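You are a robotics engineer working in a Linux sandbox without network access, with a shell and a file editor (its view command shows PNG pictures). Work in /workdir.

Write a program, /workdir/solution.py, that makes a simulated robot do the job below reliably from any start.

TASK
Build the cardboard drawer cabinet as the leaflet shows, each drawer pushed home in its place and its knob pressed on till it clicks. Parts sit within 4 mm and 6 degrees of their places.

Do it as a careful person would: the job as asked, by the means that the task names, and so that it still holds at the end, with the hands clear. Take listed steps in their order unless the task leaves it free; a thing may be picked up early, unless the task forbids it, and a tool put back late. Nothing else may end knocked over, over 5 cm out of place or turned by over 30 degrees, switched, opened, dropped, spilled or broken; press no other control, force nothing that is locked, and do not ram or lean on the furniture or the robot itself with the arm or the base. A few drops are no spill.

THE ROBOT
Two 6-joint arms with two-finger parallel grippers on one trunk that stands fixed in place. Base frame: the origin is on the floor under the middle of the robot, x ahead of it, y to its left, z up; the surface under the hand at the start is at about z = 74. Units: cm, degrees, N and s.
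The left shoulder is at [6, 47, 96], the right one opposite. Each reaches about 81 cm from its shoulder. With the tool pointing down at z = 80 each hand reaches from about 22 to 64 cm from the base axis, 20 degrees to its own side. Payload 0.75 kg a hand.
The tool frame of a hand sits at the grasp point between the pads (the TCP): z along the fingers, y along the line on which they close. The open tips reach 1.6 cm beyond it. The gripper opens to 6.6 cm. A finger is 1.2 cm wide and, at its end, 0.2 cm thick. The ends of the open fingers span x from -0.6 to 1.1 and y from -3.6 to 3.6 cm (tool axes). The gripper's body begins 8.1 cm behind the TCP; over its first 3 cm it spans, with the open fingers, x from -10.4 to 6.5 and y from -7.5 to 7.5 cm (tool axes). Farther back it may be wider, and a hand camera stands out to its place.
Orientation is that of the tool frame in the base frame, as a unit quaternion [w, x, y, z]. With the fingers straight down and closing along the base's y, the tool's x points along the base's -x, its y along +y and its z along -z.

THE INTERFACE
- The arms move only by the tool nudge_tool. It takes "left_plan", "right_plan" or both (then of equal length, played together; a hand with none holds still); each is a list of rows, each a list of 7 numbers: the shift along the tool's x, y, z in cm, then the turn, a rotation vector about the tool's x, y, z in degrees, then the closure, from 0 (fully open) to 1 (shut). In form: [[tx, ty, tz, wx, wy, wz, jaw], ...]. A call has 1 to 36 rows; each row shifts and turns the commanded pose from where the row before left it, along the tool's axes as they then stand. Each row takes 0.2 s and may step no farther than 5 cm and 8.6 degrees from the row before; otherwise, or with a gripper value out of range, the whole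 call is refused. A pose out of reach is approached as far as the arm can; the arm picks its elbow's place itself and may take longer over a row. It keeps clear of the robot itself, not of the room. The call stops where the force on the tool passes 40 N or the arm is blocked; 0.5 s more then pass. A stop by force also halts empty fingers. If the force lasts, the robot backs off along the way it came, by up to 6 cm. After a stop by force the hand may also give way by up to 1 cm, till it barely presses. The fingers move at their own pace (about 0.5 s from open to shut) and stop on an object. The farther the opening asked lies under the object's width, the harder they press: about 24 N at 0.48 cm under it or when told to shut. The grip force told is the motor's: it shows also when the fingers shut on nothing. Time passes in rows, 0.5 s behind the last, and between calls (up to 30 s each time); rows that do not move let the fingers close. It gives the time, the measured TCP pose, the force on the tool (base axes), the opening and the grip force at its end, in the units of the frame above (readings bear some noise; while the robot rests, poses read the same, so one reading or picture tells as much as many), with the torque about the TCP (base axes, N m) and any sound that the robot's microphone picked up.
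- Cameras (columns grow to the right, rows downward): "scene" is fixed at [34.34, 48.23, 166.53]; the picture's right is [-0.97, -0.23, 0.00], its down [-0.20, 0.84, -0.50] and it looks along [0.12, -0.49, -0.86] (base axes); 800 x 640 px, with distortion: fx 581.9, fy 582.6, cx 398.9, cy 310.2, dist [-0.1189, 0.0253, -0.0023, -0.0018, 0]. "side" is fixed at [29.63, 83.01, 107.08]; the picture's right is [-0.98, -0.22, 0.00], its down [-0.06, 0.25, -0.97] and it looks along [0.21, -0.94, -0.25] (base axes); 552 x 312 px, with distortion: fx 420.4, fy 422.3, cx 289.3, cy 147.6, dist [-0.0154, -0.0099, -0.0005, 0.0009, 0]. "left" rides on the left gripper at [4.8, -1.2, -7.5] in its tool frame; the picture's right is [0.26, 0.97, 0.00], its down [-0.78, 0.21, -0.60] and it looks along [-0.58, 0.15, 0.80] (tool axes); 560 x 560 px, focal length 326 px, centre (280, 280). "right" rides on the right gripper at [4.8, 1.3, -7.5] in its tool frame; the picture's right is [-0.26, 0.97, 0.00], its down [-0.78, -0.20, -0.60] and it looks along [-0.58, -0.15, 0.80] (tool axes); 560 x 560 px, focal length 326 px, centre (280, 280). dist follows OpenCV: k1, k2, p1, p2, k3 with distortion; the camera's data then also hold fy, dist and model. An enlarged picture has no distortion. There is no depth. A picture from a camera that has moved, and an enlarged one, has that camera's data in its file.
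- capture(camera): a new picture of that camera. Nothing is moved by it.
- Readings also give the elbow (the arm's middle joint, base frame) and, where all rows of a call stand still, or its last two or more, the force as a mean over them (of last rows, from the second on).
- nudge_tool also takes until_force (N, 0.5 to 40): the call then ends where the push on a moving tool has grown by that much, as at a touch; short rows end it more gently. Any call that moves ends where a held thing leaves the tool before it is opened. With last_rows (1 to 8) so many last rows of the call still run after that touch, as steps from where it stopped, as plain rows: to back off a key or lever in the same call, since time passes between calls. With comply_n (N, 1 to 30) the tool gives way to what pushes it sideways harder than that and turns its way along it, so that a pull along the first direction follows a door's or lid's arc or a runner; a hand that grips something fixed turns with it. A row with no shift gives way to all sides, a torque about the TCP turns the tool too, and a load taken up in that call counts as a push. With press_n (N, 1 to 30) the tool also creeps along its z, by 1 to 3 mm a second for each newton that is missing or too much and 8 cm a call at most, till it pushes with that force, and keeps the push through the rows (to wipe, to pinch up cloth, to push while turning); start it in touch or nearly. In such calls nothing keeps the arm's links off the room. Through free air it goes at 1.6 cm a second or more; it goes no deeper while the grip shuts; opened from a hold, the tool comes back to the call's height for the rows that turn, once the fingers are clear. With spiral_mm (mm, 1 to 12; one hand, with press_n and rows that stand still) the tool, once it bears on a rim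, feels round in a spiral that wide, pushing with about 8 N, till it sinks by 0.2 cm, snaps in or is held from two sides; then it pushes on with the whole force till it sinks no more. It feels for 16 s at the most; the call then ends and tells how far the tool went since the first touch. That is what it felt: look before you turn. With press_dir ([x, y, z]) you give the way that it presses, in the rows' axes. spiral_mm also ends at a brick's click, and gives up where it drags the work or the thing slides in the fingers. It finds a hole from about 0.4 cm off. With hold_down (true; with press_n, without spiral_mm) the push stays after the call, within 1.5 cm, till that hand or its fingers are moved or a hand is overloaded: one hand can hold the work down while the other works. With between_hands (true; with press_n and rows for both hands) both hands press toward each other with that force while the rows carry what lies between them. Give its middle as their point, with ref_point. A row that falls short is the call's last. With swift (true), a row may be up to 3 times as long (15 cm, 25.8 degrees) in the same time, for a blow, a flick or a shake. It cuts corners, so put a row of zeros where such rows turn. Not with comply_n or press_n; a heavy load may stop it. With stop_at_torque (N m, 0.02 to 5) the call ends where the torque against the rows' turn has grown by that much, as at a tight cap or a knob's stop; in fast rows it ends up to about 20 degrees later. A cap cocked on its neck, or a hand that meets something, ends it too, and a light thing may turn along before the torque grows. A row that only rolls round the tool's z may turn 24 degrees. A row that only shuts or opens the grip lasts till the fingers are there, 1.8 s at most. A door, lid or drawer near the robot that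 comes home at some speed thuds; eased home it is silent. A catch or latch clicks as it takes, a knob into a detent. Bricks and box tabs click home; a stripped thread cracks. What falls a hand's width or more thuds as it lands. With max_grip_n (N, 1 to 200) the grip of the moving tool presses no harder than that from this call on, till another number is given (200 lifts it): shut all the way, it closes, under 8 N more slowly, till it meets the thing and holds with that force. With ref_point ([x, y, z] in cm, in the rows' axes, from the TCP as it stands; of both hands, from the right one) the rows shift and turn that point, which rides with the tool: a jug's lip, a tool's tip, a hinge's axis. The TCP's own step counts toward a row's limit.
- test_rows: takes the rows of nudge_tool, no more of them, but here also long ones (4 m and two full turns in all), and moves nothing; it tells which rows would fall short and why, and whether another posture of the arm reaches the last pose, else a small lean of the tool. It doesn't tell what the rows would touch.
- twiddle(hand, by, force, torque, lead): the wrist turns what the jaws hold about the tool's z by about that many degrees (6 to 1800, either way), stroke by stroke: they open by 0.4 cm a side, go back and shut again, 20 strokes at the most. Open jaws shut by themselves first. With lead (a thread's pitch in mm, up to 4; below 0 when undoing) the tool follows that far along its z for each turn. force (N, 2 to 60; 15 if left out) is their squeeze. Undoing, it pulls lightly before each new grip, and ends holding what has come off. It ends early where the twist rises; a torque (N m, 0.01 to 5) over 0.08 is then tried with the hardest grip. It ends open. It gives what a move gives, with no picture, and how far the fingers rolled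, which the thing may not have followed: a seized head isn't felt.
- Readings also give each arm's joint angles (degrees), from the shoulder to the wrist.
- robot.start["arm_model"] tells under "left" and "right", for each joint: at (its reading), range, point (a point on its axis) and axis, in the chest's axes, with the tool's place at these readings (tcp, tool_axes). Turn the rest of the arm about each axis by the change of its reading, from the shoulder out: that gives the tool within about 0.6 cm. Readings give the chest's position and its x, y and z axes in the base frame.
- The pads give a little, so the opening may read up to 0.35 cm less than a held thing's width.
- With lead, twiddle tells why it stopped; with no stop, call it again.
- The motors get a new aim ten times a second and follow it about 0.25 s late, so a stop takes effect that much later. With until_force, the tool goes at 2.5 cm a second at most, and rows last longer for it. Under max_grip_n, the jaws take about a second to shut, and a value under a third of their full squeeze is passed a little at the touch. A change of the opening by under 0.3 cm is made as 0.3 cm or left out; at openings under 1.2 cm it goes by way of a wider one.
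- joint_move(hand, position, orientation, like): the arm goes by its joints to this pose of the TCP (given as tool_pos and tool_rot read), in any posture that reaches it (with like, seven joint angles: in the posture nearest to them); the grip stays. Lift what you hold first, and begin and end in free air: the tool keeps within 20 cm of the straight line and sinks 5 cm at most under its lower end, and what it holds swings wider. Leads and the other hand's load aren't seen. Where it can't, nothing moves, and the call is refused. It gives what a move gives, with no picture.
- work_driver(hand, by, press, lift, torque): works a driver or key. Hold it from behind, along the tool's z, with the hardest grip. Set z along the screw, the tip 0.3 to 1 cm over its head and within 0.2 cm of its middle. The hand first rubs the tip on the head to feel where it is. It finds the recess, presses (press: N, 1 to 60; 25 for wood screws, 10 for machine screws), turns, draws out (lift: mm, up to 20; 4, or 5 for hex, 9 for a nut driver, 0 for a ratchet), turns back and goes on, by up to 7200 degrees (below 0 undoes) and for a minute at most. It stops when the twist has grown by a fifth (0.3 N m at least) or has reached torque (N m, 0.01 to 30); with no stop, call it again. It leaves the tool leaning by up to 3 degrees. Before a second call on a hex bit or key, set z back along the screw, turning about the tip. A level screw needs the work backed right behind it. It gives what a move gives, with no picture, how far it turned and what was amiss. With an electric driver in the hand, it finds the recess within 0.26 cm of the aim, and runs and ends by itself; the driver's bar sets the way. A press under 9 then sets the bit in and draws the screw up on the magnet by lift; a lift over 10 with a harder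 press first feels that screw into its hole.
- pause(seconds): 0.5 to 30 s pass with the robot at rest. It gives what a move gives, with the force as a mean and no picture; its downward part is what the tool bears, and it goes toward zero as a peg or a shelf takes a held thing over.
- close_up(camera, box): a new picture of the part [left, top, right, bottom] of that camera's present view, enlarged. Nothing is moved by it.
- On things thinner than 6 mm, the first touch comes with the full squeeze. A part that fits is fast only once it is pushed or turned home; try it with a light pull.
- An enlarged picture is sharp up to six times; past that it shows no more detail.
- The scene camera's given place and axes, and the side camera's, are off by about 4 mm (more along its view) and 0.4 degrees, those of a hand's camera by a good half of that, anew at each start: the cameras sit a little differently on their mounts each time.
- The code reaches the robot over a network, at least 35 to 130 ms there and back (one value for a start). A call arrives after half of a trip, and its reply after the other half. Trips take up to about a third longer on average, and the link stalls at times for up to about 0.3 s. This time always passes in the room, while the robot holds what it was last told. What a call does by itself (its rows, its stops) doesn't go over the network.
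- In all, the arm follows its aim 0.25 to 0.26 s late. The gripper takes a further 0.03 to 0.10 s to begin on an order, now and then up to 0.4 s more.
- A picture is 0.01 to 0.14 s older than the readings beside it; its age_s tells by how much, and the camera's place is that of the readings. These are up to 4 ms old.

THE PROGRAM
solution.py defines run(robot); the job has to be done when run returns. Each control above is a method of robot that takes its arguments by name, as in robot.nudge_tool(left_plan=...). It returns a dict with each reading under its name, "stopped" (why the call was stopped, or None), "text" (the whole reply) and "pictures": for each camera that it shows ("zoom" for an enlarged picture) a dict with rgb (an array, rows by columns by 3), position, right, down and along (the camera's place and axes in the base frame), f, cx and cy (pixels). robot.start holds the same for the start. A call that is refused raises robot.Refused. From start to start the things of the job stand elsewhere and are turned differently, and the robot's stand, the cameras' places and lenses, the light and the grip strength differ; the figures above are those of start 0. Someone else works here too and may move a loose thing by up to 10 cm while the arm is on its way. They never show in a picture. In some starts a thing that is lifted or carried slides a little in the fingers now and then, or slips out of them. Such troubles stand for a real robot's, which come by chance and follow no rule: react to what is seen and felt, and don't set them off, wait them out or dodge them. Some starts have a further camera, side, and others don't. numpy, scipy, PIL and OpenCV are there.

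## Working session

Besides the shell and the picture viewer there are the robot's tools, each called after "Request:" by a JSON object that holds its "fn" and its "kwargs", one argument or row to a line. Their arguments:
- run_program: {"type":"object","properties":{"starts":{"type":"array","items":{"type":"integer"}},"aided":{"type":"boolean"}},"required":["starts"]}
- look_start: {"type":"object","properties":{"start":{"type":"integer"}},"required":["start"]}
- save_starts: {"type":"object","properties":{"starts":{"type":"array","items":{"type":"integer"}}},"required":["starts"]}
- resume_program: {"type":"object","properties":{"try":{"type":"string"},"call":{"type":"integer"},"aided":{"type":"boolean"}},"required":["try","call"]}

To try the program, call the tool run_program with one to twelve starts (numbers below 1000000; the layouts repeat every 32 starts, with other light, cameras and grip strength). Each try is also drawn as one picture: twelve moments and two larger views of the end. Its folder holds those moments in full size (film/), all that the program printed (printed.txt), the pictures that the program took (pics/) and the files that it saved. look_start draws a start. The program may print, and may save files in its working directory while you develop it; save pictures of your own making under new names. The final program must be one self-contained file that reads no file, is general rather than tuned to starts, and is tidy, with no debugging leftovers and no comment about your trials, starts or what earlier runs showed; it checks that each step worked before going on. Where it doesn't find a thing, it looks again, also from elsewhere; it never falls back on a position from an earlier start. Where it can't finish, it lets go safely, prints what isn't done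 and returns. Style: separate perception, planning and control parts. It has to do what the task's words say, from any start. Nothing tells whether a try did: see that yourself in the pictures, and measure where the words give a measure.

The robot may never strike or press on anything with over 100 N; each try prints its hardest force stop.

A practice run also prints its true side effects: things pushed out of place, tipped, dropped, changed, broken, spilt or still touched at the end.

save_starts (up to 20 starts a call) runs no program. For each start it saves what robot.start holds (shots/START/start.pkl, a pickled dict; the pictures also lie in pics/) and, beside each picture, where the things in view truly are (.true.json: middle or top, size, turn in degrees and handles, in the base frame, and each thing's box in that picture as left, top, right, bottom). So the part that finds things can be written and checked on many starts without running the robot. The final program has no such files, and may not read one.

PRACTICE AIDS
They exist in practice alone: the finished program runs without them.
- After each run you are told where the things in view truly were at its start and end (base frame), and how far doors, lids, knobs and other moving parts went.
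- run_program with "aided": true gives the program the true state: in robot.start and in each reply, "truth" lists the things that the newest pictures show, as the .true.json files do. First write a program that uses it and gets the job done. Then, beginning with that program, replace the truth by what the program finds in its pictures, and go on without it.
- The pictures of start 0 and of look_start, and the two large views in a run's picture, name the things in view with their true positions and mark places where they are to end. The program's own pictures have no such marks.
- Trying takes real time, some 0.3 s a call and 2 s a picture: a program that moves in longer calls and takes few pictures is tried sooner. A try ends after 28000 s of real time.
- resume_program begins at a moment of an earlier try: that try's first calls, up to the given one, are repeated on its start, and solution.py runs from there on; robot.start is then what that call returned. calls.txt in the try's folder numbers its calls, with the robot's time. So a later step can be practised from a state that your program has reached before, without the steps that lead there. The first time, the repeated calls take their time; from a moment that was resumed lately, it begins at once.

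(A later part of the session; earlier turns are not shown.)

```bash
cd /workdir && cat src/b_parts.py | sed -n 1,280p
```

```text
from a_geometry import *  # dev

# =============================================================================
# The kit and the robot's hands: shapes, grasps and the leaflet's steps
# The cabinet's axes: x to the right as seen from its front, y to its back, z up.
# =============================================================================

WOOD, CARD, DRAWER_CARD = (208, 184, 146), (146, 114, 76), (192, 165, 124)
WHITE, ORANGE, TEAL, DARK = (213, 214, 216), (190, 140, 98), (90, 126, 113), (38, 38, 40)
FRONTS = {"blue": (46, 93, 187), "green": (57, 139, 75), "red": (182, 53, 48), "yellow": (232, 191, 44), "white": WHITE}

TABLE_TOP, TRAY_TOP = 74.0, 74.6
FULL_OPENING, FINGERTIP = 6.6, np.array([0.3, 0.0, 1.57])
LOWER_FLOOR, UPPER_FLOOR, WALL_HEIGHT = 2.0, 8.2, 5.6
LOWER_WALLS, UPPER_WALLS = (-9.6, 0.0, 9.6), (-9.6, -3.2, 3.2, 9.6)
RAIL_SPAN, BACK_LINE, DECK_SHIFT, RACK_PITCH = (-4.535, 3.63), 4.48, -0.74, 3.9
PEG_LENGTH, KNOB_LENGTH = 0.72, 1.9
GENTLY = 4.0
HALF_TURNS = [np.eye(4), turn(X, 180), turn(Y, 180), turn(Z, 180)]


def finger_tips(opening):
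    """The tapered ends of both fingers."""
    solids = []
    for s in (-1, 1):
        y = opening / 2 + 0.05
        tip = [(-0.17, s * y, 1.57), (0.82, s * y, 1.57), (0.82, s * (y + 0.08), 1.57), (-0.17, s * (y + 0.08), 1.57)]
        root = [(-2.05, s * (y + 0.5), -3.86), (1.9, s * (y + 0.5), -3.86), (2.03, s * (y + 2.08), -3.86), (-2.05, s * (y + 2.08), -3.86)]
        solids.append(loft([tip, root], DARK))
    return solids


@functools.lru_cache(maxsize=200)
def hand_shape(opening):
    """A hand without its own small camera."""
    roots = [box((-2.6, 2.9), (s * (opening / 2 + 0.45), s * (opening / 2 + 2.7)), (-8.1, -3.8), DARK) for s in (-1, 1)]
    body = [box((-2.8, 2.8), (-7.5, 7.5), (-11, -8.1), DARK), box((-3, 3), (-3, 3), (-23, -11), DARK), box((-10.8, -3), (-2.4, 2.4), (-14.5, -9), DARK)]
    return Shape(finger_tips(opening) + roots + body)


CAMERA_SHAPE = Shape([box((2.8, 6.6), (-2.5, 2.5), (-9.8, -6.9), DARK)])
LINK_SHAPE = Shape([box((-3.4, 3.4), (-3.4, 3.4), (-3, 33), DARK)])


@functools.lru_cache(maxsize=200)
def hand_balls(side, opening):
    """Balls (x, y, z, radius) that enclose a hand; those far from the tips carry a safety margin."""
    balls = []
    for z in (1.45, 1.1, 0.7, 0.2, -0.4, -1.1, -1.9, -2.8, -3.8, -5.0, -6.3, -7.5):
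        back = min(1.57 - z, 6.2)
        inner, radius = opening / 2 + 0.06 * back, 0.11 + 0.155 * back
        low, high = -0.4 - 0.34 * back + radius, 0.9 + 0.2 * back + 0.9 * (z < -4) - radius
        balls += [(x, s * (inner + radius), z, radius) for x in np.linspace(low, high, 4 if z > 0 else 3) for s in (-1, 1)]
    body = [(x, y, -9.55, 1.75) for x in (-1.3, 1.3) for y in np.linspace(-6.1, 6.1, 6)]
    body += [(0, 0, -13, 3.0), (0, 0, -16.5, 3.4), (0, 0, -20, 4.0), (-5, 0, -13, 1.8)]
    body += [(x, y, z, 1.8) for x, z in ((-7.1, -11.9), (-9.2, -11.0)) for y in (-1, 1)]
    across = 1.25 if side == "right" else -1.25
    body += [(5.3, across, -8.2, 1.3), (3.6, across, -9, 1.0)]
    return np.vstack([balls, np.array(body) + [0, 0, 0, 0.6]])


@dataclass(eq=False)
class Grasp:
    """The tool's pose in a part's axes, the width between the fingers, their opening before, and how poor a choice it is."""

    pose: np.ndarray
    width: float
    opening: float
    cost: float
    squeeze: float = 200.0


def pinches(tip, closing, approach, tilts, width, cost=0.0, gap=0.9, rise=0.0, squeeze=200.0, by_corner=False):
    """Grasps with the fingertips at a point and the hand swung about the closing line.
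    Tilted tips are lifted off a floor by rise, or have their lower corner at the point."""
    grasps = []
    for tilt, way in itertools.product(tilts, (1, -1)):
        point = np.array(tip) - approach * rise * abs(math.sin(tilt * DEG))
        T = frame(point, rotation(closing * tilt * DEG) @ approach, way * closing)
        T = T @ pose(-FINGERTIP - by_corner * np.clip(1.3 * T[:3, 0] @ approach, -0.45, 0.45) * X)
        grasps.append(Grasp(T, width, min(width + 2 * gap, FULL_OPENING), cost + (tilt / 60) ** 2, squeeze))
    return grasps


class Model:
    """A thing to look for: its shape, the sides that can point up when it rests, and the moves after which it looks much the same."""

    def __init__(self, name, solids, ups, lookalikes=()):
        self.name, self.shape = name, Shape(solids)
        self.rests = [self.resting(unit(up)) for up in ups]
        self.lookalikes = [pose(self.shape.middle) @ move @ pose(-self.shape.middle) for move in lookalikes]
        points = np.concatenate([np.linspace(a, b, 2 + int(np.linalg.norm(b - a))) for a, b in self.shape.ends])
        self.points = points[np.unique(np.round(points / 0.9), axis=0, return_index=True)[1]]

    def resting(self, up):
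        """The pose in which it rests over the origin of a level top."""
        T = inverse(frame(self.shape.middle, up, Y if abs(up[1]) < 0.8 else np.cross(up, X)))
        return shift(z=-apply(T, self.shape.vertices)[:, 2].min()) @ T


class Rack(Model):
    """Panels as they stand in their holders; each slot is a kind with its pose."""

    def __init__(self, slots, lookalikes=()):
        super().__init__("rack", [solid.placed(T) for kind, T in slots for solid in kind.shape.solids], [Z], lookalikes)
        self.slots = slots


class Kind(Model):
    """A sort of part, with its grasps, the turns that leave it the same, and the side that tells it from its look-alikes."""

    def __init__(self, name, solids, grasps, ups, lookalikes=(), telling=Z, symmetries=(np.eye(4),)):
        super().__init__(name, solids, ups, lookalikes)
        self.telling, self.symmetries = telling, list(symmetries)
        self.grasps = [replace(g, pose=S @ g.pose) for g in grasps if self.leaves_room(g) for S in self.symmetries]
        distinct = np.unique([np.round(g.pose, 2).ravel() + 0.0 for g in self.grasps], axis=0, return_index=True)[1]
        self.grasps = [self.grasps[i] for i in sorted(distinct)]
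        self.grasp_poses = np.array([g.pose for g in self.grasps])
        self.grasp_costs = np.array([g.cost for g in self.grasps])
        twins = [np.abs((inverse(S) @ self.grasp_poses)[:, None] - self.grasp_poses).sum((2, 3)).argmin(1) for S in self.symmetries]
        self.twins = {grasp: [(S, self.grasps[twin[i]]) for S, twin in zip(self.symmetries, twins)] for i, grasp in enumerate(self.grasps)}

    def leaves_room(self, grasp):
        balls = hand_balls("right", grasp.opening)
        return np.all(self.shape.clearance(apply(grasp.pose, balls[:, :3])) > balls[:, 3] - 0.05)


def rail(inner, outward, base, height, axis, span):
    """A strip beside a slot, chamfered toward it; a height below 0 hangs down."""
    top, outer = base + height, inner + 0.41 * outward
    outline = [(inner, base), (outer, base), (outer, top), (outer - 0.17 * outward, top), (inner, top - math.copysign(0.38, height))]
    return prism(outline, axis, span, WOOD)


def slots(middles, base, height, axis=1, span=RAIL_SPAN):
    return [rail(middle + 0.335 * s, s, base, height, axis, span) for middle in middles for s in (-1, 1)]


def wall_slots(middles, floor):
    return slots(middles, floor, 1.1) + [rail(-5.045, -1, floor, 0.84, 0, (x - 0.3, x + 0.3)) for x in middles]


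def plinth_kind():
    solids = [box((-10.6, 10.6), (-5.655, 5.655), (0.3, LOWER_FLOOR), WOOD), *wall_slots(LOWER_WALLS, LOWER_FLOOR)]
    solids.append(rail(BACK_LINE + 0.335, 1, LOWER_FLOOR, 1.41, 0, (-10, 10)))
    for s in (-1, 1):
        solids.append(rail(BACK_LINE - 0.335, -1, LOWER_FLOOR, 1.41, 0, (1.3 * s, 8.28 * s)))
        solids.append(rail(10 * s, s, LOWER_FLOOR, 1.1, 1, (BACK_LINE - 0.3, BACK_LINE + 0.3)))
    return Kind("plinth", solids, pinches((0, 0.1, LOWER_FLOOR + 0.08), X, -Z, range(-40, 41, 10), 1.49, rise=0.7), [Z], [turn(Z, 180)])


def panel_kind(name, length, height, places):
    """A wall or the back: x across its thickness, y along it."""
    grasps = []
    for y in places:
        grasps += pinches((0, y, height / 2 - 1.9), X, -Z, range(-60, 61, 15), 0.6, 0.25 * y)
    grasps += pinches((0, length / 2 - 2.2, 0), X, -Y, (-30, 0, 30), 0.6, 1.0)
    if height < FULL_OPENING - 0.6:
        grasps += [g for y in (0, 2.4) for g in pinches((-0.18, y, 0), Z, -X, (-15, 0, 15), height, 2 + 0.3 * y, rise=0.5, squeeze=GENTLY)]
    solids = [fluted(box((-0.3, 0.3), (-length / 2, length / 2), (-height / 2, height / 2), CARD), 2)]
    return Kind(name, solids, grasps, [Z, X], symmetries=HALF_TURNS)


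def deck_kind():
    solids = [fluted(box((-10.5, 10.5), (DECK_SHIFT - 4.8, DECK_SHIFT + 4.8), (0, 0.6), CARD), 1), *wall_slots(UPPER_WALLS, 0.6), *slots(LOWER_WALLS, 0, -0.7)]
    grasps = []
    for x in UPPER_WALLS:
        grasps += pinches((x, DECK_SHIFT, 0.68), X, -Z, range(-45, 46, 15), 1.49, 0.5 * abs(x) - 1.6, rise=0.7)
    for x in LOWER_WALLS:
        grasps += pinches((x, DECK_SHIFT, -0.08), X, Z, (-20, 0, 20), 1.49, 1 + 0.3 * abs(x), rise=0.7)
    for s in (-1, 1):
        grasps += [g for x in (-6.4, 6.4) for g in pinches((x, DECK_SHIFT + 2.8 * s, 0.3), Z, -s * Y, (-30, 0, 30), 0.6, 2.0)]
    return Kind("deck", solids, grasps, [Z, -Z], [turn(Z, 180)])


def roof_kind():
    solids = [fluted(box((-10.6, 10.6), (-5.66, 5.66), (0, 0.6), CARD, ends=WHITE), 1), box((-4.14, 4.14), (-0.67, 0.67), (1.6, 2.65), ORANGE)]
    solids += [box((2.53 * s, 3.46 * s), (-0.53, 0.53), (0.6, 1.6), ORANGE) for s in (-1, 1)]
    solids += slots(UPPER_WALLS, 0, -0.7) + slots([BACK_LINE], 0, -0.7, 0, (-10, 10))
    grasps = pinches((0, 0, 1.45), Y, -Z, range(-60, 61, 10), 1.34)
    for s in (-1, 1):
        grasps += pinches((3.2 * s, -0.5, -0.08), X, Z, (-20, 0, 20), 1.49, 2.0, rise=0.7)
        grasps += pinches((6.4 * s, -3.6, 0.3), Z, Y, (-30, 0, 30), 0.6, 2.5)
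    return Kind("roof", solids, grasps, [Z, (0, 0.35, -1), (0, -0.35, -1)], [turn(Z, 180)], -Z)


def drawer_kind(colour, width):
    """A drawer's origin is at the foot of its peg."""
    half, body = width / 2, width / 2 - 0.47
    rear = [(body, 8.1), (body - 0.3, 8.4), (0.3 - body, 8.4), (-body, 8.1)]
    solids = [box((-half, half), (0, 0.34), (-2.58, 2.58), FRONTS[colour]), prism([(-body, 0.34), (body, 0.34), *rear], 2, (-2.6, -2.35), DRAWER_CARD)]
    solids += [box((s * body, s * (body - 0.25)), (0.34, 8.1), (-2.35, 1.8), DRAWER_CARD) for s in (-1, 1)]
    solids += [prism(rear, 2, (-2.6, 1.8), DRAWER_CARD), lathe([(0.24, 0), (0.24, 0.58), (0.16, PEG_LENGTH)], ORANGE, 10).placed(turn(X, 90))]
    grasps = []
    for roll in range(-60, 91, 30):
        grasps += pinches((0, -0.1, 0), rotation(Y * roll * DEG) @ X, Y, (-40, -30, -15, 0, 15, 30, 40), 0.48, abs(roll) / 150, gap=0.7, by_corner=True)
    grasps += [g for x in (0, -0.3 * width, 0.3 * width) for g in pinches((x, 0.17, 0.9), Y, -Z, (-30, 0, 30), 0.34, 2.0, gap=0.7)]
    grasps += pinches((0, 8.25, 0.2), Y, -Z, (-30, 0, 30), 0.3, 2.0, gap=0.7)
    for s in (-1, 1):
        grasps += pinches((s * (body - 0.125), 4.2, 0.2), X, -Z, range(-45, 46, 15), 0.25, 1.5, gap=0.7)
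        grasps += pinches((s * (body - 1.6), 4.2, -0.4), Z, -s * X, range(-45, 46, 15), 4.4, 4.0, squeeze=GENTLY)
    if width < FULL_OPENING - 0.6:
        for tip, approach in (((0, 4.2, -0.6), Z), ((0, 4.2, -0.2), -Z), ((0, 6.2, -0.4), -Y)):
            grasps += pinches(tip, X, approach, range(-45, 46, 15), 2 * body, 4.0, squeeze=GENTLY)
    lookalikes = [turn(Y, angle) for angle in ((90, 180, 270) if width < FULL_OPENING else (180,))]
    return Kind(colour + " drawer", solids, grasps, [-Y, Z, (0, -0.1, -1), (1, -0.06, 0), (-1, -0.06, 0)], lookalikes)


def knob_kind():
    """A knob's origin is at the mouth of its hole."""
    solids = [lathe([(0.625, 0), (0.625, 0.93)], ORANGE, 16), lathe([(0.88, 0.93), (0.88, 1.65), (0.8, 1.82), (0.625, KNOB_LENGTH)], ORANGE, 16)]
    grasps = []
    for tilt in range(0, 136, 15):
        approach = rotation(X * tilt * DEG) @ -Z
        grasps += pinches(1.3 * Z + 0.55 * approach, X, approach, [0], 1.72, (tilt / 60) ** 2, gap=0.7)
    for tilt in (90, 135, 180):
        approach = rotation(X * tilt * DEG) @ -Z
        grasps += pinches(0.3 * Z + 0.4 * approach, X, approach, [0], 1.22, 2.0, gap=0.7)
    grasps += pinches(KNOB_LENGTH / 2 * Z + 0.3 * X, Z, X, [0], KNOB_LENGTH, 3.0, gap=0.7)
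    return Kind("knob", solids, grasps, [Z, -Z, Y], [turn(X, 180)], X, [turn(Z, a) for a in range(0, 360, 30)])


PLINTH, DECK, ROOF, KNOB = plinth_kind(), deck_kind(), roof_kind(), knob_kind()
WALL, BACK = panel_kind("wall", 9.0, WALL_HEIGHT, (0, 1.7, 3.3)), panel_kind("back", 19.8, 11.8, (0, 2.5, 5))
DRAWERS = {colour: drawer_kind(colour, 8.7 if colour in ("blue", "green") else 5.5) for colour in FRONTS}
RACKED = [(WALL, shift(RACK_PITCH * n, 0, WALL_HEIGHT / 2)) for n in range(-3, 4)] + [(BACK, shift(0, 10, 5.9) @ turn(Z, 90))]
RACK = Rack(RACKED, [shift(RACK_PITCH), shift(-RACK_PITCH)])


@dataclass(eq=False)
class Place:
    """Where a part belongs, in the axes of the part that it sits on (the host; None for the plinth).
    Each entry is a way in, as shifts from that pose: where it begins, where to look, the last point in free air, and where the hand lets go."""

    name: str
    kind: Kind
    pose: np.ndarray
    entries: list
    host: "Place" = None

    @property
    def host_pose(self):
        """The host's pose on the plinth."""
        return np.eye(4) if self.host is None else self.host.host_pose @ self.host.pose

    def sweep(self):
        """Points (the host's axes) that the part passes in free air on its way in."""
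        shifts = np.concatenate([np.linspace(a, b, 4) for a, b in itertools.pairwise(self.entries[0][:3])])
        return (apply(self.pose, self.kind.points) + shifts[:, None]).reshape(-1, 3)


def leaflet():
    """The places in the order of the leaflet's steps."""
    def walls(level, xs, floor, host):
        entry = [(0, -2.5, 7.0), (0, -0.6, 2.8), (0, -0.08, 1.6), (0, -0.08, 0)]
        return [Place(f"{level} wall {n + 1}", WALL, shift(x, -0.42, floor + WALL_HEIGHT / 2), [entry], host) for n, x in enumerate(xs)]

    def drawer(colour, x, floor, host):
        entries = [[(0, -11.5, 2.5), (0, -10.4, 0.5), (0, -9.5, 0.4), (0, -short, 0.03)] for short in (2.8, 3.9)]
        return Place(colour + " drawer", DRAWERS[colour], shift(x, RAIL_SPAN[0] - 0.34, floor + 2.6), entries, host)

    back = Place("back", BACK, shift(0, BACK_LINE, LOWER_FLOOR + 5.9) @ turn(Z, 90), [[(0, 0, 5.5), (0, 0, 3.0), (0, 0, 1.8), (0, 0, 0)]])
    deck = Place("deck", DECK, shift(z=UPPER_FLOOR - 0.6), [[(0, -3.0, 5.0), (0, -0.7, 2.3), (0, -0.03, 1.1), (0, -0.03, 0)]])
    roof = Place("roof", ROOF, shift(z=UPPER_FLOOR + WALL_HEIGHT), [[(0, 0, 4.5), (0, 0, 2.3), (0, 0, 1.1), (0, -0.05, 0)]])
    drawers = [drawer(colour, x, LOWER_FLOOR, None) for colour, x in (("blue", -4.8), ("green", 4.8))]
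    drawers += [drawer(colour, x, 0.6, deck) for colour, x in (("red", -6.4), ("yellow", 0), ("white", 6.4))]
    entry = [(0, -5.0, 1.0), (0, -2.4, 0), (0, -PEG_LENGTH - 0.35, 0), (0, 0, 0)]
    knobs = [Place(colour + " knob", KNOB, turn(X, 90), [entry], host) for colour, host in zip(FRONTS, drawers)]
    return [back, *walls("lower", LOWER_WALLS, LOWER_FLOOR, None), deck, *walls("upper", UPPER_WALLS, 0.6, deck), roof, *drawers, *knobs]


LEAFLET = leaflet()
TOWS = [g for x in LOWER_WALLS for g in pinches((x, -0.4, LOWER_FLOOR + 0.08), X, -Z, range(-50, 51, 10), 1.49, rise=0.7)]
PUSHES = pinches((0, 0, 0), X, Y, range(-60, 61, 10), 2.8, gap=0, rise=0.55)
KNOB_PUSHES = pinches((0, -KNOB_LENGTH, 0), X, Y, range(-50, 51, 10), 0.0, gap=0, by_corner=True)
APRONS = [Shape([box((-11, 11), (-depth, -5), (0, 0.1), DARK)]) for depth in (26, 18)]
HOLDING_SPOTS = np.array([(x, y, 0.6) for x in (-8.8, -6.4, -3.2, 0, 3.2, 6.4, 8.8) for y in (-3.6, 2.8)])
```

```bash
cd /workdir && grep -n "slipped" runs/03[012]_start*/log.txt | cut -c1-200; cat dev/t23.py dev/rm.py; ls runs/032_start4 | head -30
```

```text
runs/031_start16/log.txt:140:!! SETBACK the plinth has slipped out of the right hand t=136 call=44
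runs/031_start20/log.txt:120:!! SETBACK the plinth has slipped out of the right hand t=124 call=39
runs/032_start28/log.txt:148:!! SETBACK the plinth has slipped out of the right hand t=158 call=59
runs/032_start4/log.txt:585:!! SETBACK the deck has slipped out of the right hand t=432 call=287
runs/032_start6/log.txt:407:!! SETBACK the wall has slipped out of the left hand t=319 call=188
runs/032_start7/log.txt:1179:!! SETBACK the roof has slipped out of the left hand t=658 call=502
import sys,glob,time,math
sys.path.insert(0,'/workdir/dev'); sys.path.insert(0,'/workdir/src')
import l_job as M, numpy as np, hooks, cv2
class R: pass
def ck(run,pat,i=0):
    fs=sorted(glob.glob('/workdir/runs/%s/ck_%s*.pkl'%(run,pat)),key=lambda s:int(s.split('_')[-1][:-4]))
    return hooks.upgrade(M,hooks.load(M,R(),fs[i])[0])
if __name__=='__main__':
  for run,pat in [a.split(':') for a in sys.argv[1:]]:
    job=ck(run,pat); w=job.world; P=w.plinth
    S=M.sites(w); d=[]
    for T in S:
        if len(d)<40 and not any(a<2.5 and b<12 for a,b in (M.gap_between(T,o) for o in d)): d.append(T)
    print(run,'at',P.pose[:2,3],round(M.heading(P.pose[:3,0])),'cost %.0f'%M.rehearse(w,P.pose,200),len(S),len(d))
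    for T in d[:9]:
        r=job.planner.route_to_rest(P,T,most=1)
        print('   ',T[:2,3],round(M.heading(T[:3,0])),'%.0f'%M.rehearse(w,T,200),hooks.describe(r))
    im=np.repeat((w.table.bare*200).astype(np.uint8)[...,None],3,2)
    for t in w.things: im[w.table.footprint(t.shape,t.pose),2]=255; im[w.table.footprint(t.shape,t.pose),1]=0
    cv2.imwrite('v/tab_%s.png'%run,cv2.resize(im[::-1,::-1],None,fx=2,fy=2,interpolation=0))
"""replay a saved measure: rm.py run file"""
import sys,glob,json; sys.path.insert(0,'/workdir/dev'); sys.path.insert(0,'/workdir/src')
import hooks, l_job as M, numpy as np, cv2
def pics(run): return [p for p in sorted(glob.glob('/workdir/runs/%s/pics/*.png'%run),key=lambda p:int(p.split('/')[-1].split('_')[0])) if '/000_' not in p]
def restore(run,f,first=1):
    f=glob.glob('/workdir/runs/%s/m/%s*'%(run,f))[0]
    eyes,views,thing,lw=hooks.load(M,None,f); P=pics(run)
    for v in views: v.rgb=np.ascontiguousarray(cv2.imread(P[v.n-first])[:,:,::-1])
    return eyes,views,thing,lw
calls.txt
ck_back_78.pkl
ck_deck_269.pkl
ck_deck_287.pkl
ck_deck_335.pkl
ck_deck_385.pkl
ck_deck_433.pkl
ck_deck_481.pkl
ck_find_parts_0.pkl
ck_lower_wall_1_118.pkl
ck_lower_wall_2_156.pkl
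ck_lower_wall_3_213.pkl
ck_set_out_plinth_33.pkl
film
film.png
log.txt
m
moves.txt
o
pics
printed.txt
settle.txt
solution.py
```

```bash
cd /workdir && sed -n 540,625p runs/032_start4/log.txt | cut -c1-190; awk '$1>=281 && $1<=292' runs/032_start4/moves.txt | cut -c1-260
```

```text
   #129 scene back s0.61 n67 c0.96 ok [-0.05  0.01 -0.02] [-0.  -0.3  0.1]
   #130 side back s0.62 n73 c0.95 ok [-0.02 -0.01  0.  ] [0.  0.  0.1]
   #127 left wall s0.72 n125 c0.81 ok [ 0.09 -0.03  0.02] [ 0.2 -1.8 -0.5]
   #128 right wall s0.43 n160 c0.90 ok [-0.04  0.02  0.03] [ 0.2  1.5 -0.5]
   #129 scene wall s0.39 n134 c0.86 ok [-0.04 -0.03  0.03] [-0.4 -0.1  0.5]
   #130 side wall s0.00 n1 c0.00 -- [0. 0. 0.] [0. 0. 0.]
    built at [ 9.6  -0.42  4.8 ]
  TRUTH plinth [50.0, -7.8, 75.7] -91.0 wall[ 9.6 -0.4  4.8] y0 t180; wall[ 0.  -0.5  4.8] y0 t180; wall[-9.5 -0.5  4.8] y0 t0; back[0.  4.5 7.9] y0 t0
  BELIEF back[ 0.03  0.03 -0.05]
== deck t=403 call=269 real=1191
 clear_way deck deck t=403 call=269 real=1191
  route pick r w1.49 tilt0 c0.0 | fit r w1.49 tilt0 c0.0 0.1s
 pick deck  t=403 call=269 real=1191
   #131 right deck s0.76 n494 c0.88 ok [-0.08 -0.07 -0.05] [-0.1  0.3  0.1]
    settle 0.28 -> 0.21 in 2
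   #132 right deck s0.75 n492 c0.90 ok [-0.04 -0.03 -0.02] [-0.2  0.1 -0. ]
    settle 0.16 -> 0.15 in 1
  close_on right deck  t=415 call=277 real=1206
    shut 1.39 of 1.49 off [0.03 0.   0.12]
   #133 right deck(held) s0.63 n446 c0.86 ok [-0.01  0.04  0.02] [-0.4  0.2 -0.1]
  route fit r w1.49 tilt0 c0.0 0.1s
 fit deck deck  t=419 call=280 real=1213
  post_watcher  deck  t=424 call=281 real=1221
    watcher ['left', 'right'] [ 46.  10. 104.]
   #134 left plinth s0.41 n218 c0.63 ok [ 0.23 -0.01 -0.09] [0.1 0.5 0.1]
   #136 scene plinth s0.42 n440 c0.79 ok [-0.    0.02  0.02] [-0.1  0.1  0. ]
   #137 side plinth s0.54 n477 c0.69 ok [-0.01 -0.02 -0.03] [-0.1  0.1  0.1]
   #134 left back s0.62 n172 c0.95 ok [ 0.04  0.06 -0.11] [ 0.4 -0.4 -0.2]
   #135 right back s0.00 n0 c0.00 -- [0. 0. 0.] [0. 0. 0.]
   #136 scene back s0.00 n0 c0.00 -- [ 0.  0. -0.] [0. 0. 0.]
   #137 side back s0.60 n166 c0.95 ok [-0.03 -0.01 -0.04] [ 0.  -0.   0.1]
   #134 left deck(held) s0.48 n496 c0.78 ok [ 0.39  0.36 -0.19] [-2.4 -0.8 -0.2]
   #135 right deck(held) s0.21 n344 c0.64 NO [0.05 0.25 0.14] [ 0.2 -0.3  0.7]
   #136 scene deck(held) s0.60 n485 c0.83 ok [ 0.09 -0.06 -0.05] [0.4 0.4 0.4]
   #137 side deck(held) s0.43 n463 c0.79 ok [ 0.    0.02 -0.23] [ 0.  -0.1 -0. ]
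   #135 right deck(held) s0.40 n413 c0.67 ok [ 0.09  0.45 -0.29] [-2.  -3.7 -0.1]
   #134 left deck(held) s0.28 n493 c0.74 NO [ 0.33 -0.06  0.22] [0.1 0.3 0.2]
   #136 scene deck(held) s0.27 n486 c0.75 NO [-0.   -0.13 -0.05] [-0.   0.9 -0.9]
   #137 side deck(held) s0.28 n466 c0.73 NO [ 0.14 -0.2   0.04] [ 0.3 -0.8  0.1]
   #135 right deck(held) s0.39 n413 c0.67 ok [0.01 0.   0.  ] [ 0.1 -0.  -0. ]
   #137 side deck(held) s0.42 n463 c0.78 ok [ 0.06  0.11 -0.34] [-1.7 -0.2  0. ]
   #134 left deck(held) s0.47 n495 c0.78 ok [0.39 0.26 0.05] [-0.3 -0.5 -0.1]
   #135 right deck(held) s0.37 n424 c0.66 ok [-0.    0.17 -0.04] [0.  0.2 0. ]
   #136 scene deck(held) s0.60 n483 c0.83 ok [0.12 0.03 0.04] [-0.   0.   0.1]
   #137 side deck(held) s0.43 n463 c0.79 ok [-0.01  0.   -0.05] [ 0.1  0.1 -0. ]
!! SETBACK the deck has slipped out of the right hand t=432 call=287
  TRUTH plinth [50.0, -7.8, 75.7] -91.0 wall[ 9.6 -0.4  4.8] y0 t180; wall[ 0.  -0.5  4.8] y0 t180; wall[-9.5 -0.5  4.8] y0 t0; back[0.  4.5 7.9] y1 t0; deck[ 0.6 -2.9 12.5] y1 t2
  BELIEF back[ 0.01  0.01 -0.06]
== deck t=432 call=287 real=1243
 hunt deck t=432 call=287 real=1243
   #138 scene plinth s0.68 n481 c0.84 ok [ 0.01  0.01 -0.01] [ 0.1 -0.  -0.1]
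   #138 scene green drawer s0.63 n359 c0.89 ok [-0.07  0.04  0.05] [-0.2 -0.4  1. ]
   #138 scene wall s0.54 n42 c0.87 ok [-0.15 -0.   -0.05] [-0.   0.1  0.1]
   #138 scene wall s0.22 n143 c0.77 NO [-0.14 -0.07 -0.21] [-0.1 -1.2  0.1]
   #138 scene wall s0.84 n129 c0.92 ok [-1.02 -0.97  0.05] [-3.4  3.6  1. ]
   #138 scene wall s0.77 n158 c0.95 ok [-0.04 -0.18 -0.29] [-0.1 -0.5 -0.1]
   #138 scene roof s0.86 n95 c0.40 ok [-0.21 -0.07 -0.17] [ 0.  -0.1  0. ]
      surprise 42
   #138 scene roof s0.89 n92 c0.40 ok [-0.33 -0.32  0.12] [ 1.3 -0.1  0.4]
   #138 scene white drawer s0.74 n102 c0.25 ok [-0.11  0.04 -0.03] [-0.1 -0.2 -0. ]
   #138 scene red drawer s0.70 n49 c0.90 ok [ 0.08 -0.03 -0.01] [ 0.3  0.1 -0.2]
   #138 scene blue drawer s0.74 n47 c0.82 ok [ 0.01 -0.   -0.02] [ 0.1 -0.1  0.2]
   #138 scene knob s0.86 n33 c0.81 ok [-0.06 -0.14  0.04] [-0.7 -0.7  0.7]
   #138 scene knob s0.81 n34 c0.86 ok [ 0.09 -0.    0.06] [ 0.4 -0.1  0.4]
   #138 scene knob s0.72 n30 c0.87 ok [-0.04 -0.03  0.08] [-1.9  0.3 -0.1]
   #139 scene plinth s0.60 n476 c0.85 ok [0.01 0.   0.  ] [ 0.3 -0.3 -0.1]
   #140 scene plinth s0.59 n476 c0.85 ok [0.02 0.01 0.02] [ 0.2 -0.3 -0.1]
   #141 scene plinth s0.57 n477 c0.87 ok [ 0.03 -0.    0.02] [ 0.2 -0.1 -0.2]
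   #139 scene green drawer s0.71 n317 c0.86 ok [-0.04  0.04  0.04] [ 0.1 -0.2  0.5]
   #140 scene green drawer s0.75 n267 c0.86 ok [-0.03  0.04  0.03] [ 0.  -0.1 -0. ]
   #140 scene wall s0.85 n112 c0.94 ok [0.12 0.07 0.04] [ 0.1  0.3 -0.1]
   #141 scene wall s0.88 n93 c0.96 ok [0.09 0.05 0.03] [ 0.   0.  -0.1]
   #140 scene wall s0.58 n111 c0.84 ok [-0.06 -0.2  -0.18] [-0.2  0.6 -0.1]
      surprise 51
   #141 scene wall s0.61 n93 c0.89 ok [-0.23 -0.   -0.11] [-0.  -1.  -0.2]
      surprise 92
   #140 scene wall s0.84 n112 c0.86 ok [-0.21 -0.61 -0.2 ] [ 1.2 -1.6 -0. ]
   #141 scene wall s0.87 n92 c0.91 ok [ 0.02  0.05 -0.1 ] [ 0.1 -0.1  0. ]
   #140 scene wall s0.84 n112 c0.85 ok [ 0.03  0.06 -0.11] [0. 0. 0.]
   #141 scene wall s0.87 n93 c0.91 ok [-0.22 -0.62 -0.17] [ 1.2 -1.7 -0. ]
   #140 scene wall s0.84 n112 c0.86 ok [ 0.03  0.06 -0.12] [0.1 0.1 0. ]
   #141 scene wall s0.87 n92 c0.91 ok [ 0.02  0.05 -0.09] [ 0. -0.  0.]
   #140 scene wall s0.82 n113 c0.89 ok [-0.03 -0.03  0.  ] [-0. -0. -0.]
   #141 scene wall s0.78 n94 c0.91 ok [-0.03 -0.02 -0.01] [ 0.   0.1 -0. ]
   #140 scene wall s0.81 n111 c0.93 ok [ 0.01 -0.04 -0.03] [-0.1 -0.  -0.1]
   #141 scene wall s0.80 n93 c0.93 ok [ 0.01 -0.01 -0.02] [ 0.  -0.2 -0.1]
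281 right n 20 q [38.6 43.  56.2 -0.4 81.5 46.5] dq [41.7 -0.5 -6.7 -1.6  6.8 13.5] lead [ 2.5 -0.7  1.2  1.  -0.8 -1.3] at [ 48.4 -13.2  89.1] F [-5.4, -11.3, 0.8]
282 left n 9 q [-45.2  34.5  56.9  -6.7  65.5  68. ] dq [ -6.5  -2.8 -27.   58.7  32.3 -34.3] lead [-0.1 -1.1 -1.1  0.4  0.5 -0.2] at [46.6  3.1 98.4] F [0.9, -0.5, -3.4]
287 right n 6 q [42.4 46.9 54.8  1.  77.6 43.5] dq [ 1.1  3.7 -1.3  0.9 -3.7 -1.9] lead [-0.2 -0.2  0.2  0.5 -0.7 -0.5] at [46.9 -9.3 86.1] F [-5.8, -5.0, 0.6]
288 left n 27 q [ 52.  -38.8 116.9   0.2  82.1  -0.3] dq [ 97.2 -73.2  60.1   6.9  16.5 -68.3] lead [-2.5 -0.7 -0.5  2.   0.5 -2.4] at [ 19.5  64.4 110.6] F [1.7, 1.6, 2.8]
289 right n 16 q [  4.1 -40.4 116.9   2.5  81.5   2.1] dq [-38.2 -87.4  62.3   1.4   3.9 -41.2] lead [ 0.3  0.2 -0.3 -0.4  0.6  0.2] at [ 27.7 -44.6 111.3] F [2.5, 0.8, 1.7]
```

```bash
cd /workdir && cat src/h_control.py; cat dev/hooks.py | head -220
```

```text
from g2_site import *  # dev

# =============================================================================
# Control, part 1: driving one arm along joint paths
# =============================================================================

ROW_SHIFT, ROW_TURN, ROW_JOINT = 4.4, 7.6 * DEG, 11 * DEG
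ROW_UNITS = np.array([1, 1, 1, DEG, DEG, DEG])
STIFFNESS = np.array([70, 265, 200, 30, 110, 10]) * 100  # of the joints, in N cm a radian
MOST_LEAD, LEAST_BEND = 6 * DEG, 2.5 * DEG
LEAST_STRETCH = 24.0  # with the wrist nearer to the waist's axis, the joints' lag says little of their friction


def read_pose(reply, side):
    w, x, y, z = reply[side + "_tool_rot"]
    return pose(reply[side + "_tool_pos"], Rotation.from_quat([x, y, z, w]).as_matrix())


def gauge(point=FINGERTIP, span=6.0, along=(0, 0, 0)):
    """Weighs a step of the tool by how far it moves a point and what lies within the span round it; a shift along a direction counts less."""
    weights = np.diag([1, 1, 1, span, span, span])
    weights[:3, :3] -= 0.65 * np.outer(along, along)
    return weights @ step_map(shift(*point))


class Friction:
    """Learns for each joint how far its command has to lead it: a bias, plus a gap in the direction of travel."""

    def __init__(self):
        self.state = np.array([[0, -0.3, 0.1, 0, -0.2, 0], [0.1, 0.7, 0.4, 0.2, 0.25, 0.35]]).T * DEG
        self.doubt = np.array([np.diag([0.3, 0.12]) ** 2 * DEG**2] * 6)

    def lead(self, sense):
        return self.state[:, 0] + sense * self.state[:, 1]

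    def travel(self, angle):
        self.doubt[:, 0, 0] += min(0.012 * angle, 0.4 * DEG) ** 2 + (0.02 * DEG) ** 2
        self.doubt[:, 1, 1] += min(0.002 * angle, 0.05 * DEG) ** 2

    def upset(self):
        """Allows for a change of load."""
        self.doubt[:, 0, 0] += (0.4 * DEG) ** 2

    def learn(self, joint, sense, lead):
        h = np.array([1, sense])
        gain = self.doubt[joint] @ h / (h @ self.doubt[joint] @ h + (0.03 * DEG) ** 2)
        self.state[joint] += gain * (lead - h @ self.state[joint])
        self.state[joint] = np.clip(self.state[joint], (-2.2 * DEG, 0.02 * DEG), (2.2 * DEG, 1.1 * DEG))
        self.doubt[joint] -= np.outer(gain, h @ self.doubt[joint])


class Link:
    """Passes calls on to the robot, keeps the arms' readings up to date, and counts the snaps that the microphone picks up."""

    def __init__(self, robot):
        self.robot, self.snaps, self.read_at = robot, 0, time.process_time()
        self.arms = {side: Arm(self, side) for side in ("left", "right")}

    def call(self, control, **arguments):
        reply = getattr(self.robot, control)(**arguments)
        self.snaps += any("heard" in line and ("snap" in line or "click" in line) for line in reply.get("text", "").splitlines())
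        if "left_tool_pos" in reply:
            self.read_at = time.process_time()
            for arm in self.arms.values():
                arm.take(reply)
        return reply

    def refresh(self):
        """Takes new readings if the last are some seconds old, for the arms creep at rest."""
        if abs(time.process_time() - self.read_at) > 1.5:
            self.call("pause", seconds=0.5)


class Arm:
    """One arm. Joint angles here are those that the motors read."""

    def __init__(self, link, side):
        self.link, self.side = link, side
        self.kinematics = Kinematics(side, link.robot.start)
        self.friction = Friction()
        self.closure, self.stopped, self.fell_short, self.adrift = 0.0, None, False, False
        self.take(link.robot.start)
        self.aim, self.sense = self.read, np.zeros(6)

    def take(self, reply):
        self.read, self.posture = read_pose(reply, self.side), reply[self.side + "_joint angles"]
        self.q = self.kinematics.refine(self.kinematics.from_reading(self.posture), self.read, reply[self.side + "_elbow"])
        self.opening = reply[self.side + "_opening"]

    def order(self, control, **arguments):
        reply = self.link.call(control, **arguments)
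        self.stopped, self.fell_short = reply.get("stopped"), "out of reach" in reply.get("text", "")

    def send(self, poses, **options):
        """Commands the poses, each in as few rows as it takes. After a stop or a row out of reach, the robot has changed its aim."""
        rows = []
        for T in poses:
            distance, angle = gap_between(self.aim, T)
            way = [blend(self.aim, T, share) for share in np.linspace(0, 1, 2 + int(max(distance / 4.9, angle / 8.4)))]
            rows += [[*map(float, step_between(A, B) / ROW_UNITS), float(self.closure)] for A, B in itertools.pairwise(way)]
            self.aim = T
        for first in range(0, len(rows), 36):
            self.order("nudge_tool", **{self.side + "_plan": rows[first : first + 36]}, **options)
            if self.stopped or self.fell_short:
                self.aim = self.read if self.stopped else self.kinematics.tool(self.q + self.friction.lead(self.sense))
                self.adrift = not self.stopped
                break

    def realign(self):
        """Tells the robot outright where to aim, since rows only say how that changes."""
        x, y, z, w = Rotation.from_matrix(self.aim[:3, :3]).as_quat().tolist()
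        with contextlib.suppress(self.link.robot.Refused):
            self.order("joint_move", hand=self.side, position=self.aim[:3, 3].tolist(), orientation=[w, x, y, z], like=list(self.posture))
            self.adrift = False

    def timed(self, path, pace):
        """Points on a joint path, one a row, that start and end gently; pace is the share of the top speed."""
        fine = [path[:1]] + [np.linspace(a, b, 2 + int(np.abs(b - a).max() / DEG))[1:] for a, b in zip(path, path[1:])]
        fine = np.concatenate(fine)
        poses = self.kinematics.tool(fine)
        steps = step_between(poses[:-1], poses[1:])
        effort = np.max([np.linalg.norm(steps[:, :3], axis=1) / ROW_SHIFT, np.linalg.norm(steps[:, 3:], axis=1) / ROW_TURN, np.abs(np.diff(fine, axis=0)).max(1) / ROW_JOINT], axis=0)
        clock = np.concatenate([[0], np.cumsum(effort / pace + 1e-9)])
        speeds = np.ones(1)
        while speeds.sum() < clock[-1]:
            rows = np.arange(len(speeds) + 1)
            speeds = np.minimum(1, 0.4 * (1 + np.minimum(rows, rows[::-1])))
        marks = np.cumsum(speeds) / speeds.sum() * clock[-1]
        return np.column_stack([np.interp(marks, clock, joint) for joint in fine.T])

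    def follow(self, path, pace=1.0, free=True, **options):
        """Goes through the joint angles of the path. No row has a straight wrist, for that leaves its rolls open.
        In free air the arm's lag teaches the friction model."""
        before = self.q
        points = self.timed(np.array([before, *path]), 0.9 * pace)
        self.friction.travel(np.abs(points[-1] - before).sum())
        commands, last = [], before
        for q in points:
            self.sense = np.clip(self.sense + (q - last) / (0.015 * DEG), -1, 1)
            commands.append(q + self.friction.lead(self.sense))
            last = q
        commands = np.array(commands)
        straight = np.flatnonzero(np.abs(commands[:-1, 4]) < LEAST_BEND)
        commands[straight, 4] = np.copysign(LEAST_BEND, commands[straight, 4])
        self.send(self.kinematics.tool([*commands, commands[-1]]), **options)
        leads = commands[-1] - self.q
        if free and not (self.stopped or self.fell_short) and np.abs(leads).max() < MOST_LEAD and self.kinematics.stretch(self.q) > LEAST_STRETCH:
            for joint in np.flatnonzero(np.abs(self.sense) == 1):
                stuck = abs(self.q[joint] - before[joint]) < 0.25 * abs(last[joint] - before[joint])
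                self.friction.learn(joint, self.sense[joint], leads[joint] + stuck * self.sense[joint] * 0.08 * DEG)

    def settle(self, q, within, weights, tries=6):
        """Corrects the joints until the weighted miss is small enough; the longer that takes, the more is let pass."""
        for attempt in range(tries + 1):
            slopes = weights @ self.kinematics.jacobian(q)
            miss = np.linalg.norm(slopes @ (q - self.q))
            if miss < within * (1 + 0.3 * attempt) or attempt == tries:
                break
            matters = np.linalg.norm(slopes, axis=0) * np.abs(q - self.q) > 0.35 * miss
            self.follow([np.where(matters, q, self.q)])
            if self.stopped or self.fell_short:
                break
        return miss

    def torques_for(self, force, q, point):
        """The joints' torques for a force at a point of the tool. The waist is weak, so the force across the arm is kept within its means."""
        T = self.kinematics.tool(q)
        levers = (T[:3, :3] @ (step_map(shift(*point)) @ self.kinematics.jacobian(q))[:3]).T
        across = unit(levers[0])
        for share in np.linspace(0, 1, 21):
            torques = levers @ (force - share * (force @ across) * across)
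            if np.abs(torques / STIFFNESS).max() < MOST_LEAD:
                break
        return torques

    def bear(self, q, torques):
        """Commands the joints so far beyond q that they exert these torques if the arm is held there."""
        self.sense = np.clip(torques / 5, -1, 1)
        goal = self.kinematics.tool(q + self.friction.lead(self.sense) + torques / STIFFNESS)
        self.send([blend(self.aim, goal, share) for share in (1 / 3, 2 / 3, 1, 1)])

    def grip(self, opening, **options):
        self.closure = float(np.clip(1 - opening / FULL_OPENING, 0, 1))
        self.send([self.aim], **options)
"""development only: logging, overlays, checkpoints"""
import sys,pickle,time,os,traceback,builtins
sys.path.insert(0,'/workdir/src'); sys.path.insert(0,'/workdir/dev')
import numpy as np, cv2
np.set_printoptions(linewidth=200,suppress=True,precision=2)
LOG=None
class Done(Exception): pass
S={'n':0,'truth':None,'t':0,'calls':0}
def log(*a):
    print(*a,file=LOG or sys.stdout,flush=True)
def overlay(M,view,items,name,scale=1.3):
    im=np.clip(view.rgb*view.gains,0,255)[:,:,::-1]; im=(255*(im/255.)**.7).astype(np.uint8)
    scale=scale if view.size[0]<700 else 1
    im=cv2.resize(im,None,fx=scale,fy=scale,interpolation=cv2.INTER_CUBIC)
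    for k,(o,col) in enumerate(items):
        for p in (o+.5)*scale-.5: cv2.circle(im,(int(p[0]*16),int(p[1]*16)),12,col,-1,cv2.LINE_AA,4)
    cv2.imwrite(name,im,[cv2.IMWRITE_JPEG_QUALITY,88])
def registry(M,robot):
    R={'robot':robot}
    for k in [M.PLINTH,M.DECK,M.ROOF,M.KNOB,M.WALL,M.BACK,*M.DRAWERS.values()]:
        R[k.name]=k; R[k.name+'/shape']=k.shape
    for p in M.LEAFLET: R['place/'+p.name]=p
    return R
def save(M,robot,obj,name):
    ids={id(v):k for k,v in registry(M,robot).items()}
    class P(pickle.Pickler):
        def persistent_id(s,o): return ids.get(id(o))
        def reducer_override(s,o):
            if isinstance(o,M.View):
                d=dict(o.__dict__); d['levels']=[]; d.pop('pic',None); d.pop('items',None)
                if not S.get('images'): d['rgb']=None
                return object.__new__,(M.View,),d
            return NotImplemented
    with open(name,'wb') as f: P(f).dump(obj)
def load(M,robot,name):
    R=registry(M,robot)
    class U(pickle.Unpickler):
        def persistent_load(s,k): return R[k]
    with open(name,'rb') as f: return U(f).load()
def describe(route):
    if route is None: return 'NONE'
    def g(s):
        T=s.hand.arm.kinematics.tool(s.angles[1]); return '%s w%.2f tilt%d c%.1f%s'%(s.hand.side[0],s.grasp.width,np.degrees(np.arccos(-T[2,2])),s.cost,'F' if s.angles[1,4]<0 else '')
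    return ' | '.join(st.action+' '+','.join(g(s) for s in st.strokes)+(str(st.strokes[0].part[:3,3].round()) if st.action in('hand over','put down') else '') for st in route)
def truth_report(M):
    tr=S['truth'] or []; pl=[t for t in tr if 'plinth' in t['name']]
    if not pl: return
    B=M.flat_pose(*pl[0]['centre'][:2],74,pl[0]['yaw']); out=[]
    for t in tr:
        p=M.apply(M.inverse(B),t['centre'])
        if t is not pl[0] and abs(p[0])<11.5 and abs(p[1])<9: out.append('%s%s y%.0f t%.0f'%(t['name'].replace('cabinet ','').replace(' drawer','').split()[-1],p.round(1),(t['yaw']-pl[0]['yaw']+90)%180-90,t['tilt']))
    log('  TRUTH plinth',pl[0]['centre'],pl[0]['yaw'],'; '.join(out))
def install(M,robot):
    global LOG
    LOG=open('log.txt','a'); os.makedirs('o',exist_ok=True); S['truth']=robot.start.get('truth'); S['t0']=time.time()
    shoot,sight,accept,send,settle=M.Eyes.shoot,M.Eyes.sight,M.Eyes.accept,M.Arm.send,M.Arm.settle
    for nm in ('capture','close_up','nudge_tool','pause','twiddle','test_rows','joint_move'):
        def wrap(f):
            def g(**k):
                if time.time()-S['t0']>S.get('limit',1e9): raise Done
                r=f(**k); S['calls']+=1; S['reply']=r; S['t']=r.get('time_s',S['t'])
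                if r.get('pictures'): S['truth']=r.get('truth'); S['pic']=list(r['pictures'].values())[0]
                return r
            return g
        setattr(robot,nm,wrap(getattr(robot,nm)))
    def shoot2(self,camera,*a,**k):
        v=shoot(self,camera,*a,**k)
        if v is not None: S['n']+=1; v.n=S['n']; v.items=[]; v.pic=S['pic']; v.call=S['calls']; overlay(M,v,[],'o/%03d.jpg'%v.n)
        return v
    def sight2(self,view,thing,*a,**k):
        T0,sl=self.world.belief.relative(self.world.cameras[view.camera],thing); D=self.world.belief.doubt(sl)
        t=time.time(); s=sight(self,view,thing,*a,**k); d=M.step_between(T0@M.pose(thing.shape.middle),s.fit.pose@M.pose(thing.shape.middle))
        name=thing.place.name if thing.place else thing.kind.name
        if s.in_view or not thing.loose: log('   #%d %s %s%s%s s%.2f n%d c%.2f'%(view.n,view.camera,name,'(held)' if isinstance(thing.parent,M.Hand) else '',' wide' if a and a[0] is not None else '',s.fit.support,s.fit.count,s.colour),'ok' if s.found else 'NO' if s.in_view else '--',d[:3],(d[3:]/M.DEG).round(1))
        if s.in_view:
            bl=M.in_the_way(thing.shape,T0,self.blockers(view,thing))
            view.items.append((M.outline_of(view,thing.shape,s.fit.pose,bl,count=1000,spacing=4).pixels,(255,0,255) if s.found else (0,0,255)))
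            overlay(M,view,view.items,'o/%03d.jpg'%view.n)
            if S.get('keep'): pickle.dump(dict(pic=view.pic,camera=view.camera,gains=view.gains,pose=view.pose,solids=[x.__dict__ for x in thing.shape.solids],T=T0,D=D,bl=[([x.__dict__ for x in b.solids],T) for b,T in bl],name=name),open('o/%03d_%s.pkl'%(view.n,name.replace(' ','_')),'wb'))
        return s
    def accept2(self,*a,**k):
        s=accept(self,*a,**k)
        if s>25: log('      surprise %.0f'%s)
        return s
    def send2(self,poses,**k):
        q0=self.q; send(self,poses,**k); r=S['reply']; S['t']=r['time_s']; self.command=self.kinematics.nearest(self.aim,self.q)
        if S.get('q') is not None: print(S['calls'],self.side,'err0',(q0-S['q'])/M.DEG,'err',(self.q-S['q'])/M.DEG,'cmd',(self.command-S['q'])/M.DEG,'sense',self.sense.round(),file=open('settle.txt','a'))
        print(S['calls'],self.side,'n',len(poses),'q',(self.q/M.DEG).round(1),'dq',((self.q-q0)/M.DEG).round(1),'lead',((self.command-self.q)/M.DEG).round(1),'at',self.read[:3,3].round(1),'F',r[self.side+'_ft_force'],file=open('moves.txt','a'))
        extra=[l for l in r['text'].split('\n') if l and not l.startswith(('time_s','left_','right_','left joints','right joints','chest','stops so far','stopped in'))]
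        if r['stopped'] or extra: log('   t=%.0f'%r['time_s'],self.side,'STOP' if r['stopped'] else '',r['stopped'] or '',' | '.join(extra)[:300])
        return r
    def settle2(self,q,within,W,*a,**k):
        S['q']=q; c=S['calls']; m0=np.linalg.norm(W@self.kinematics.jacobian(q)@(q-self.q)); m=settle(self,q,within,W,*a,**k)
        S['q']=None; log('    settle %.2f -> %.2f in %d'%(m0,m,S['calls']-c)); return m
    M.Eyes.shoot,M.Eyes.sight,M.Eyes.accept,M.Arm.send,M.Arm.settle=shoot2,sight2,accept2,send2,settle2
    def trace(cls,name,after=None,indent=' '):
        f=getattr(cls,name,None)
        if f is None: return
        def g(self,*a,**k):
            log('%s%s'%(indent,name),*[x.name if hasattr(x,'name') else x.side if hasattr(x,'side') else x.kind.name if hasattr(x,'kind') else '' for x in a],'t=%.0f call=%d real=%.0f'%(S['t'],S['calls'],time.time()-S['t0']))
            r=f(self,*a,**k)
            if after: after(self,r,*a)
            return r
        setattr(cls,name,g)
    for n in ('pick','tow','hand_over','put_down','fit','tell_direction','push_home','straighten','set_aside','clear_way'): trace(M.Skills,n)
    trace(M.Skills,'post_watcher',lambda s,r,*a:log('    watcher',r,s.world.cameras[r[0]].pose[:3,3].round()),'  ')
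    for n in ('hunt','visit','calibrate','find_cabinet','find_rack'): trace(M.Scout,n)
    trace(M.Skills,'close_on',lambda s,r,h,t,g:log('    shut %.2f of %.2f off'%(h.arm.opening,g.width),(t.local@g.pose)[:3,3]),'  ')
    trace(M.Skills,'inspect',lambda s,r,t,*a:log('    built at',t.local[:3,3]),'  ')
    measure=M.Eyes.measure
    def measure2(self,views,thing,leeway):
        S['m']=S.get('m',0)+1
        if views: save(M,robot,(self,views,thing,leeway),'m/%03d_%s_%d.pkl'%(views[0].n,thing.kind.name.replace(' ','_'),S['m']))
        return measure(self,views,thing,leeway)
    M.Eyes.measure=measure2; os.makedirs('m',exist_ok=True)
    route=M.Planner.route
    def route2(self,*a,**k):
        t=time.time(); r=route(self,*a,**k); log('  route',describe(r),'%.1fs'%(time.time()-t)); return r
    M.Planner.route=route2
    adopt=M.Eyes.adopt
    def adopt2(self,kind,T,cov,margin,views):
        log('  found',kind.name,M.apply(T,kind.shape.middle).round(1),'margin %.0f'%margin); return adopt(self,kind,T,cov,margin,views)
    M.Eyes.adopt=adopt2
    init=M.Setback.__init__
    def init2(self,*a): log('!! SETBACK',*a,'t=%.0f call=%d'%(S['t'],S['calls'])); init(self,*a)
    M.Setback.__init__=init2
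    attempt=M.Job.attempt
    def attempt2(self,name,action):
        short=name.replace('fit the ','').replace(' the ',' ')
        if short in S.get('stop',()) or self.tries[name]>S['patience']: raise Done
        log('==',short,'t=%.0f call=%d real=%.0f'%(S['t'],S['calls'],time.time()-S['t0']))
        save(M,robot,(self,S['calls'],S['n']),'ck_%s_%d.pkl'%(short.replace(' ','_'),S['calls']))
        try: return attempt(self,name,action)
        finally:
            truth_report(M); log('  BELIEF',' '.join('%s%s'%(t.place.name.replace(' drawer',''),M.offset_of(t)) for t in self.world.built() if not t.firm))
    M.Job.attempt=attempt2
    bear=M.Arm.bear
    def bear2(self,q,tq):
        bear(self,q,tq); r=S['reply']; log('    bear',self.side,'lead',(tq/M.STIFFNESS/M.DEG).round(1),'moved',M.apply(self.read,M.FINGERTIP)-M.apply(self.kinematics.tool(q),M.FINGERTIP),'turned',(M.step_between(self.kinematics.tool(q),self.read)[3:]/M.DEG).round(1),'F',r[self.side+'_ft_force']); return r
    M.Arm.bear=bear2
    advance=M.Skills.advance
    def advance2(self,ins,*p):
        S['adv',ins.place.name]=S.get(('adv',ins.place.name),0)+1
        if S['adv',ins.place.name]>S['advances']: raise Done
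        log('   advance from',(M.inverse(ins.host.pose)@ins.thing.pose-ins.stroke.part)@np.append(ins.front,1),'call=%d'%S['calls']); advance(self,ins,*p)
        log('   advanced to',(M.inverse(ins.host.pose)@ins.thing.pose-ins.stroke.part)@np.append(ins.front,1),'turn',(M.step_between(ins.stroke.part,M.inverse(ins.host.pose)@ins.thing.pose)[3:]/M.DEG).round(1),'short %.2f'%ins.short_of(ins.release),'asked',p[0])
    M.Skills.advance=advance2
    return S
def run(M,robot,resume=None,stop=(),keep=False,then=None,patience=6,advances=16,limit=1e9):
    S['limit']=limit; install(M,robot); S['patience']=patience; S['advances']=advances; S['stop']=stop; S['keep']=keep
    try:
        if resume:
            job,S['calls'],S['n']=load(M,robot,resume)
            if not hasattr(job.link,'arms'): job.link.arms={s:h.arm for s,h in job.world.hands.items()}
            job.link.read_at=-10; upgrade(M,job)
            if then: return then(job)
            job.work(); job.wind_up()
        else: M.run(robot)
    except Done: pass
    except Exception: log(traceback.format_exc()); print(traceback.format_exc()[-600:])
    log('END t=%.0f calls=%d real=%.0f'%(S['t'],S['calls'],time.time()-S['t0']))

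def upgrade(M,job):
    import collections
    w=job.world
    job.__dict__.setdefault('touch_ups',collections.Counter()); w.__dict__.setdefault('phantoms',[])
    for h in w.hands.values(): h.__dict__.setdefault('barred',[])
    for t in w.belief.members:
        if isinstance(t,M.Thing): t.__dict__.setdefault('slot',None); t.__dict__.setdefault('fumbles',0)
    return job
```

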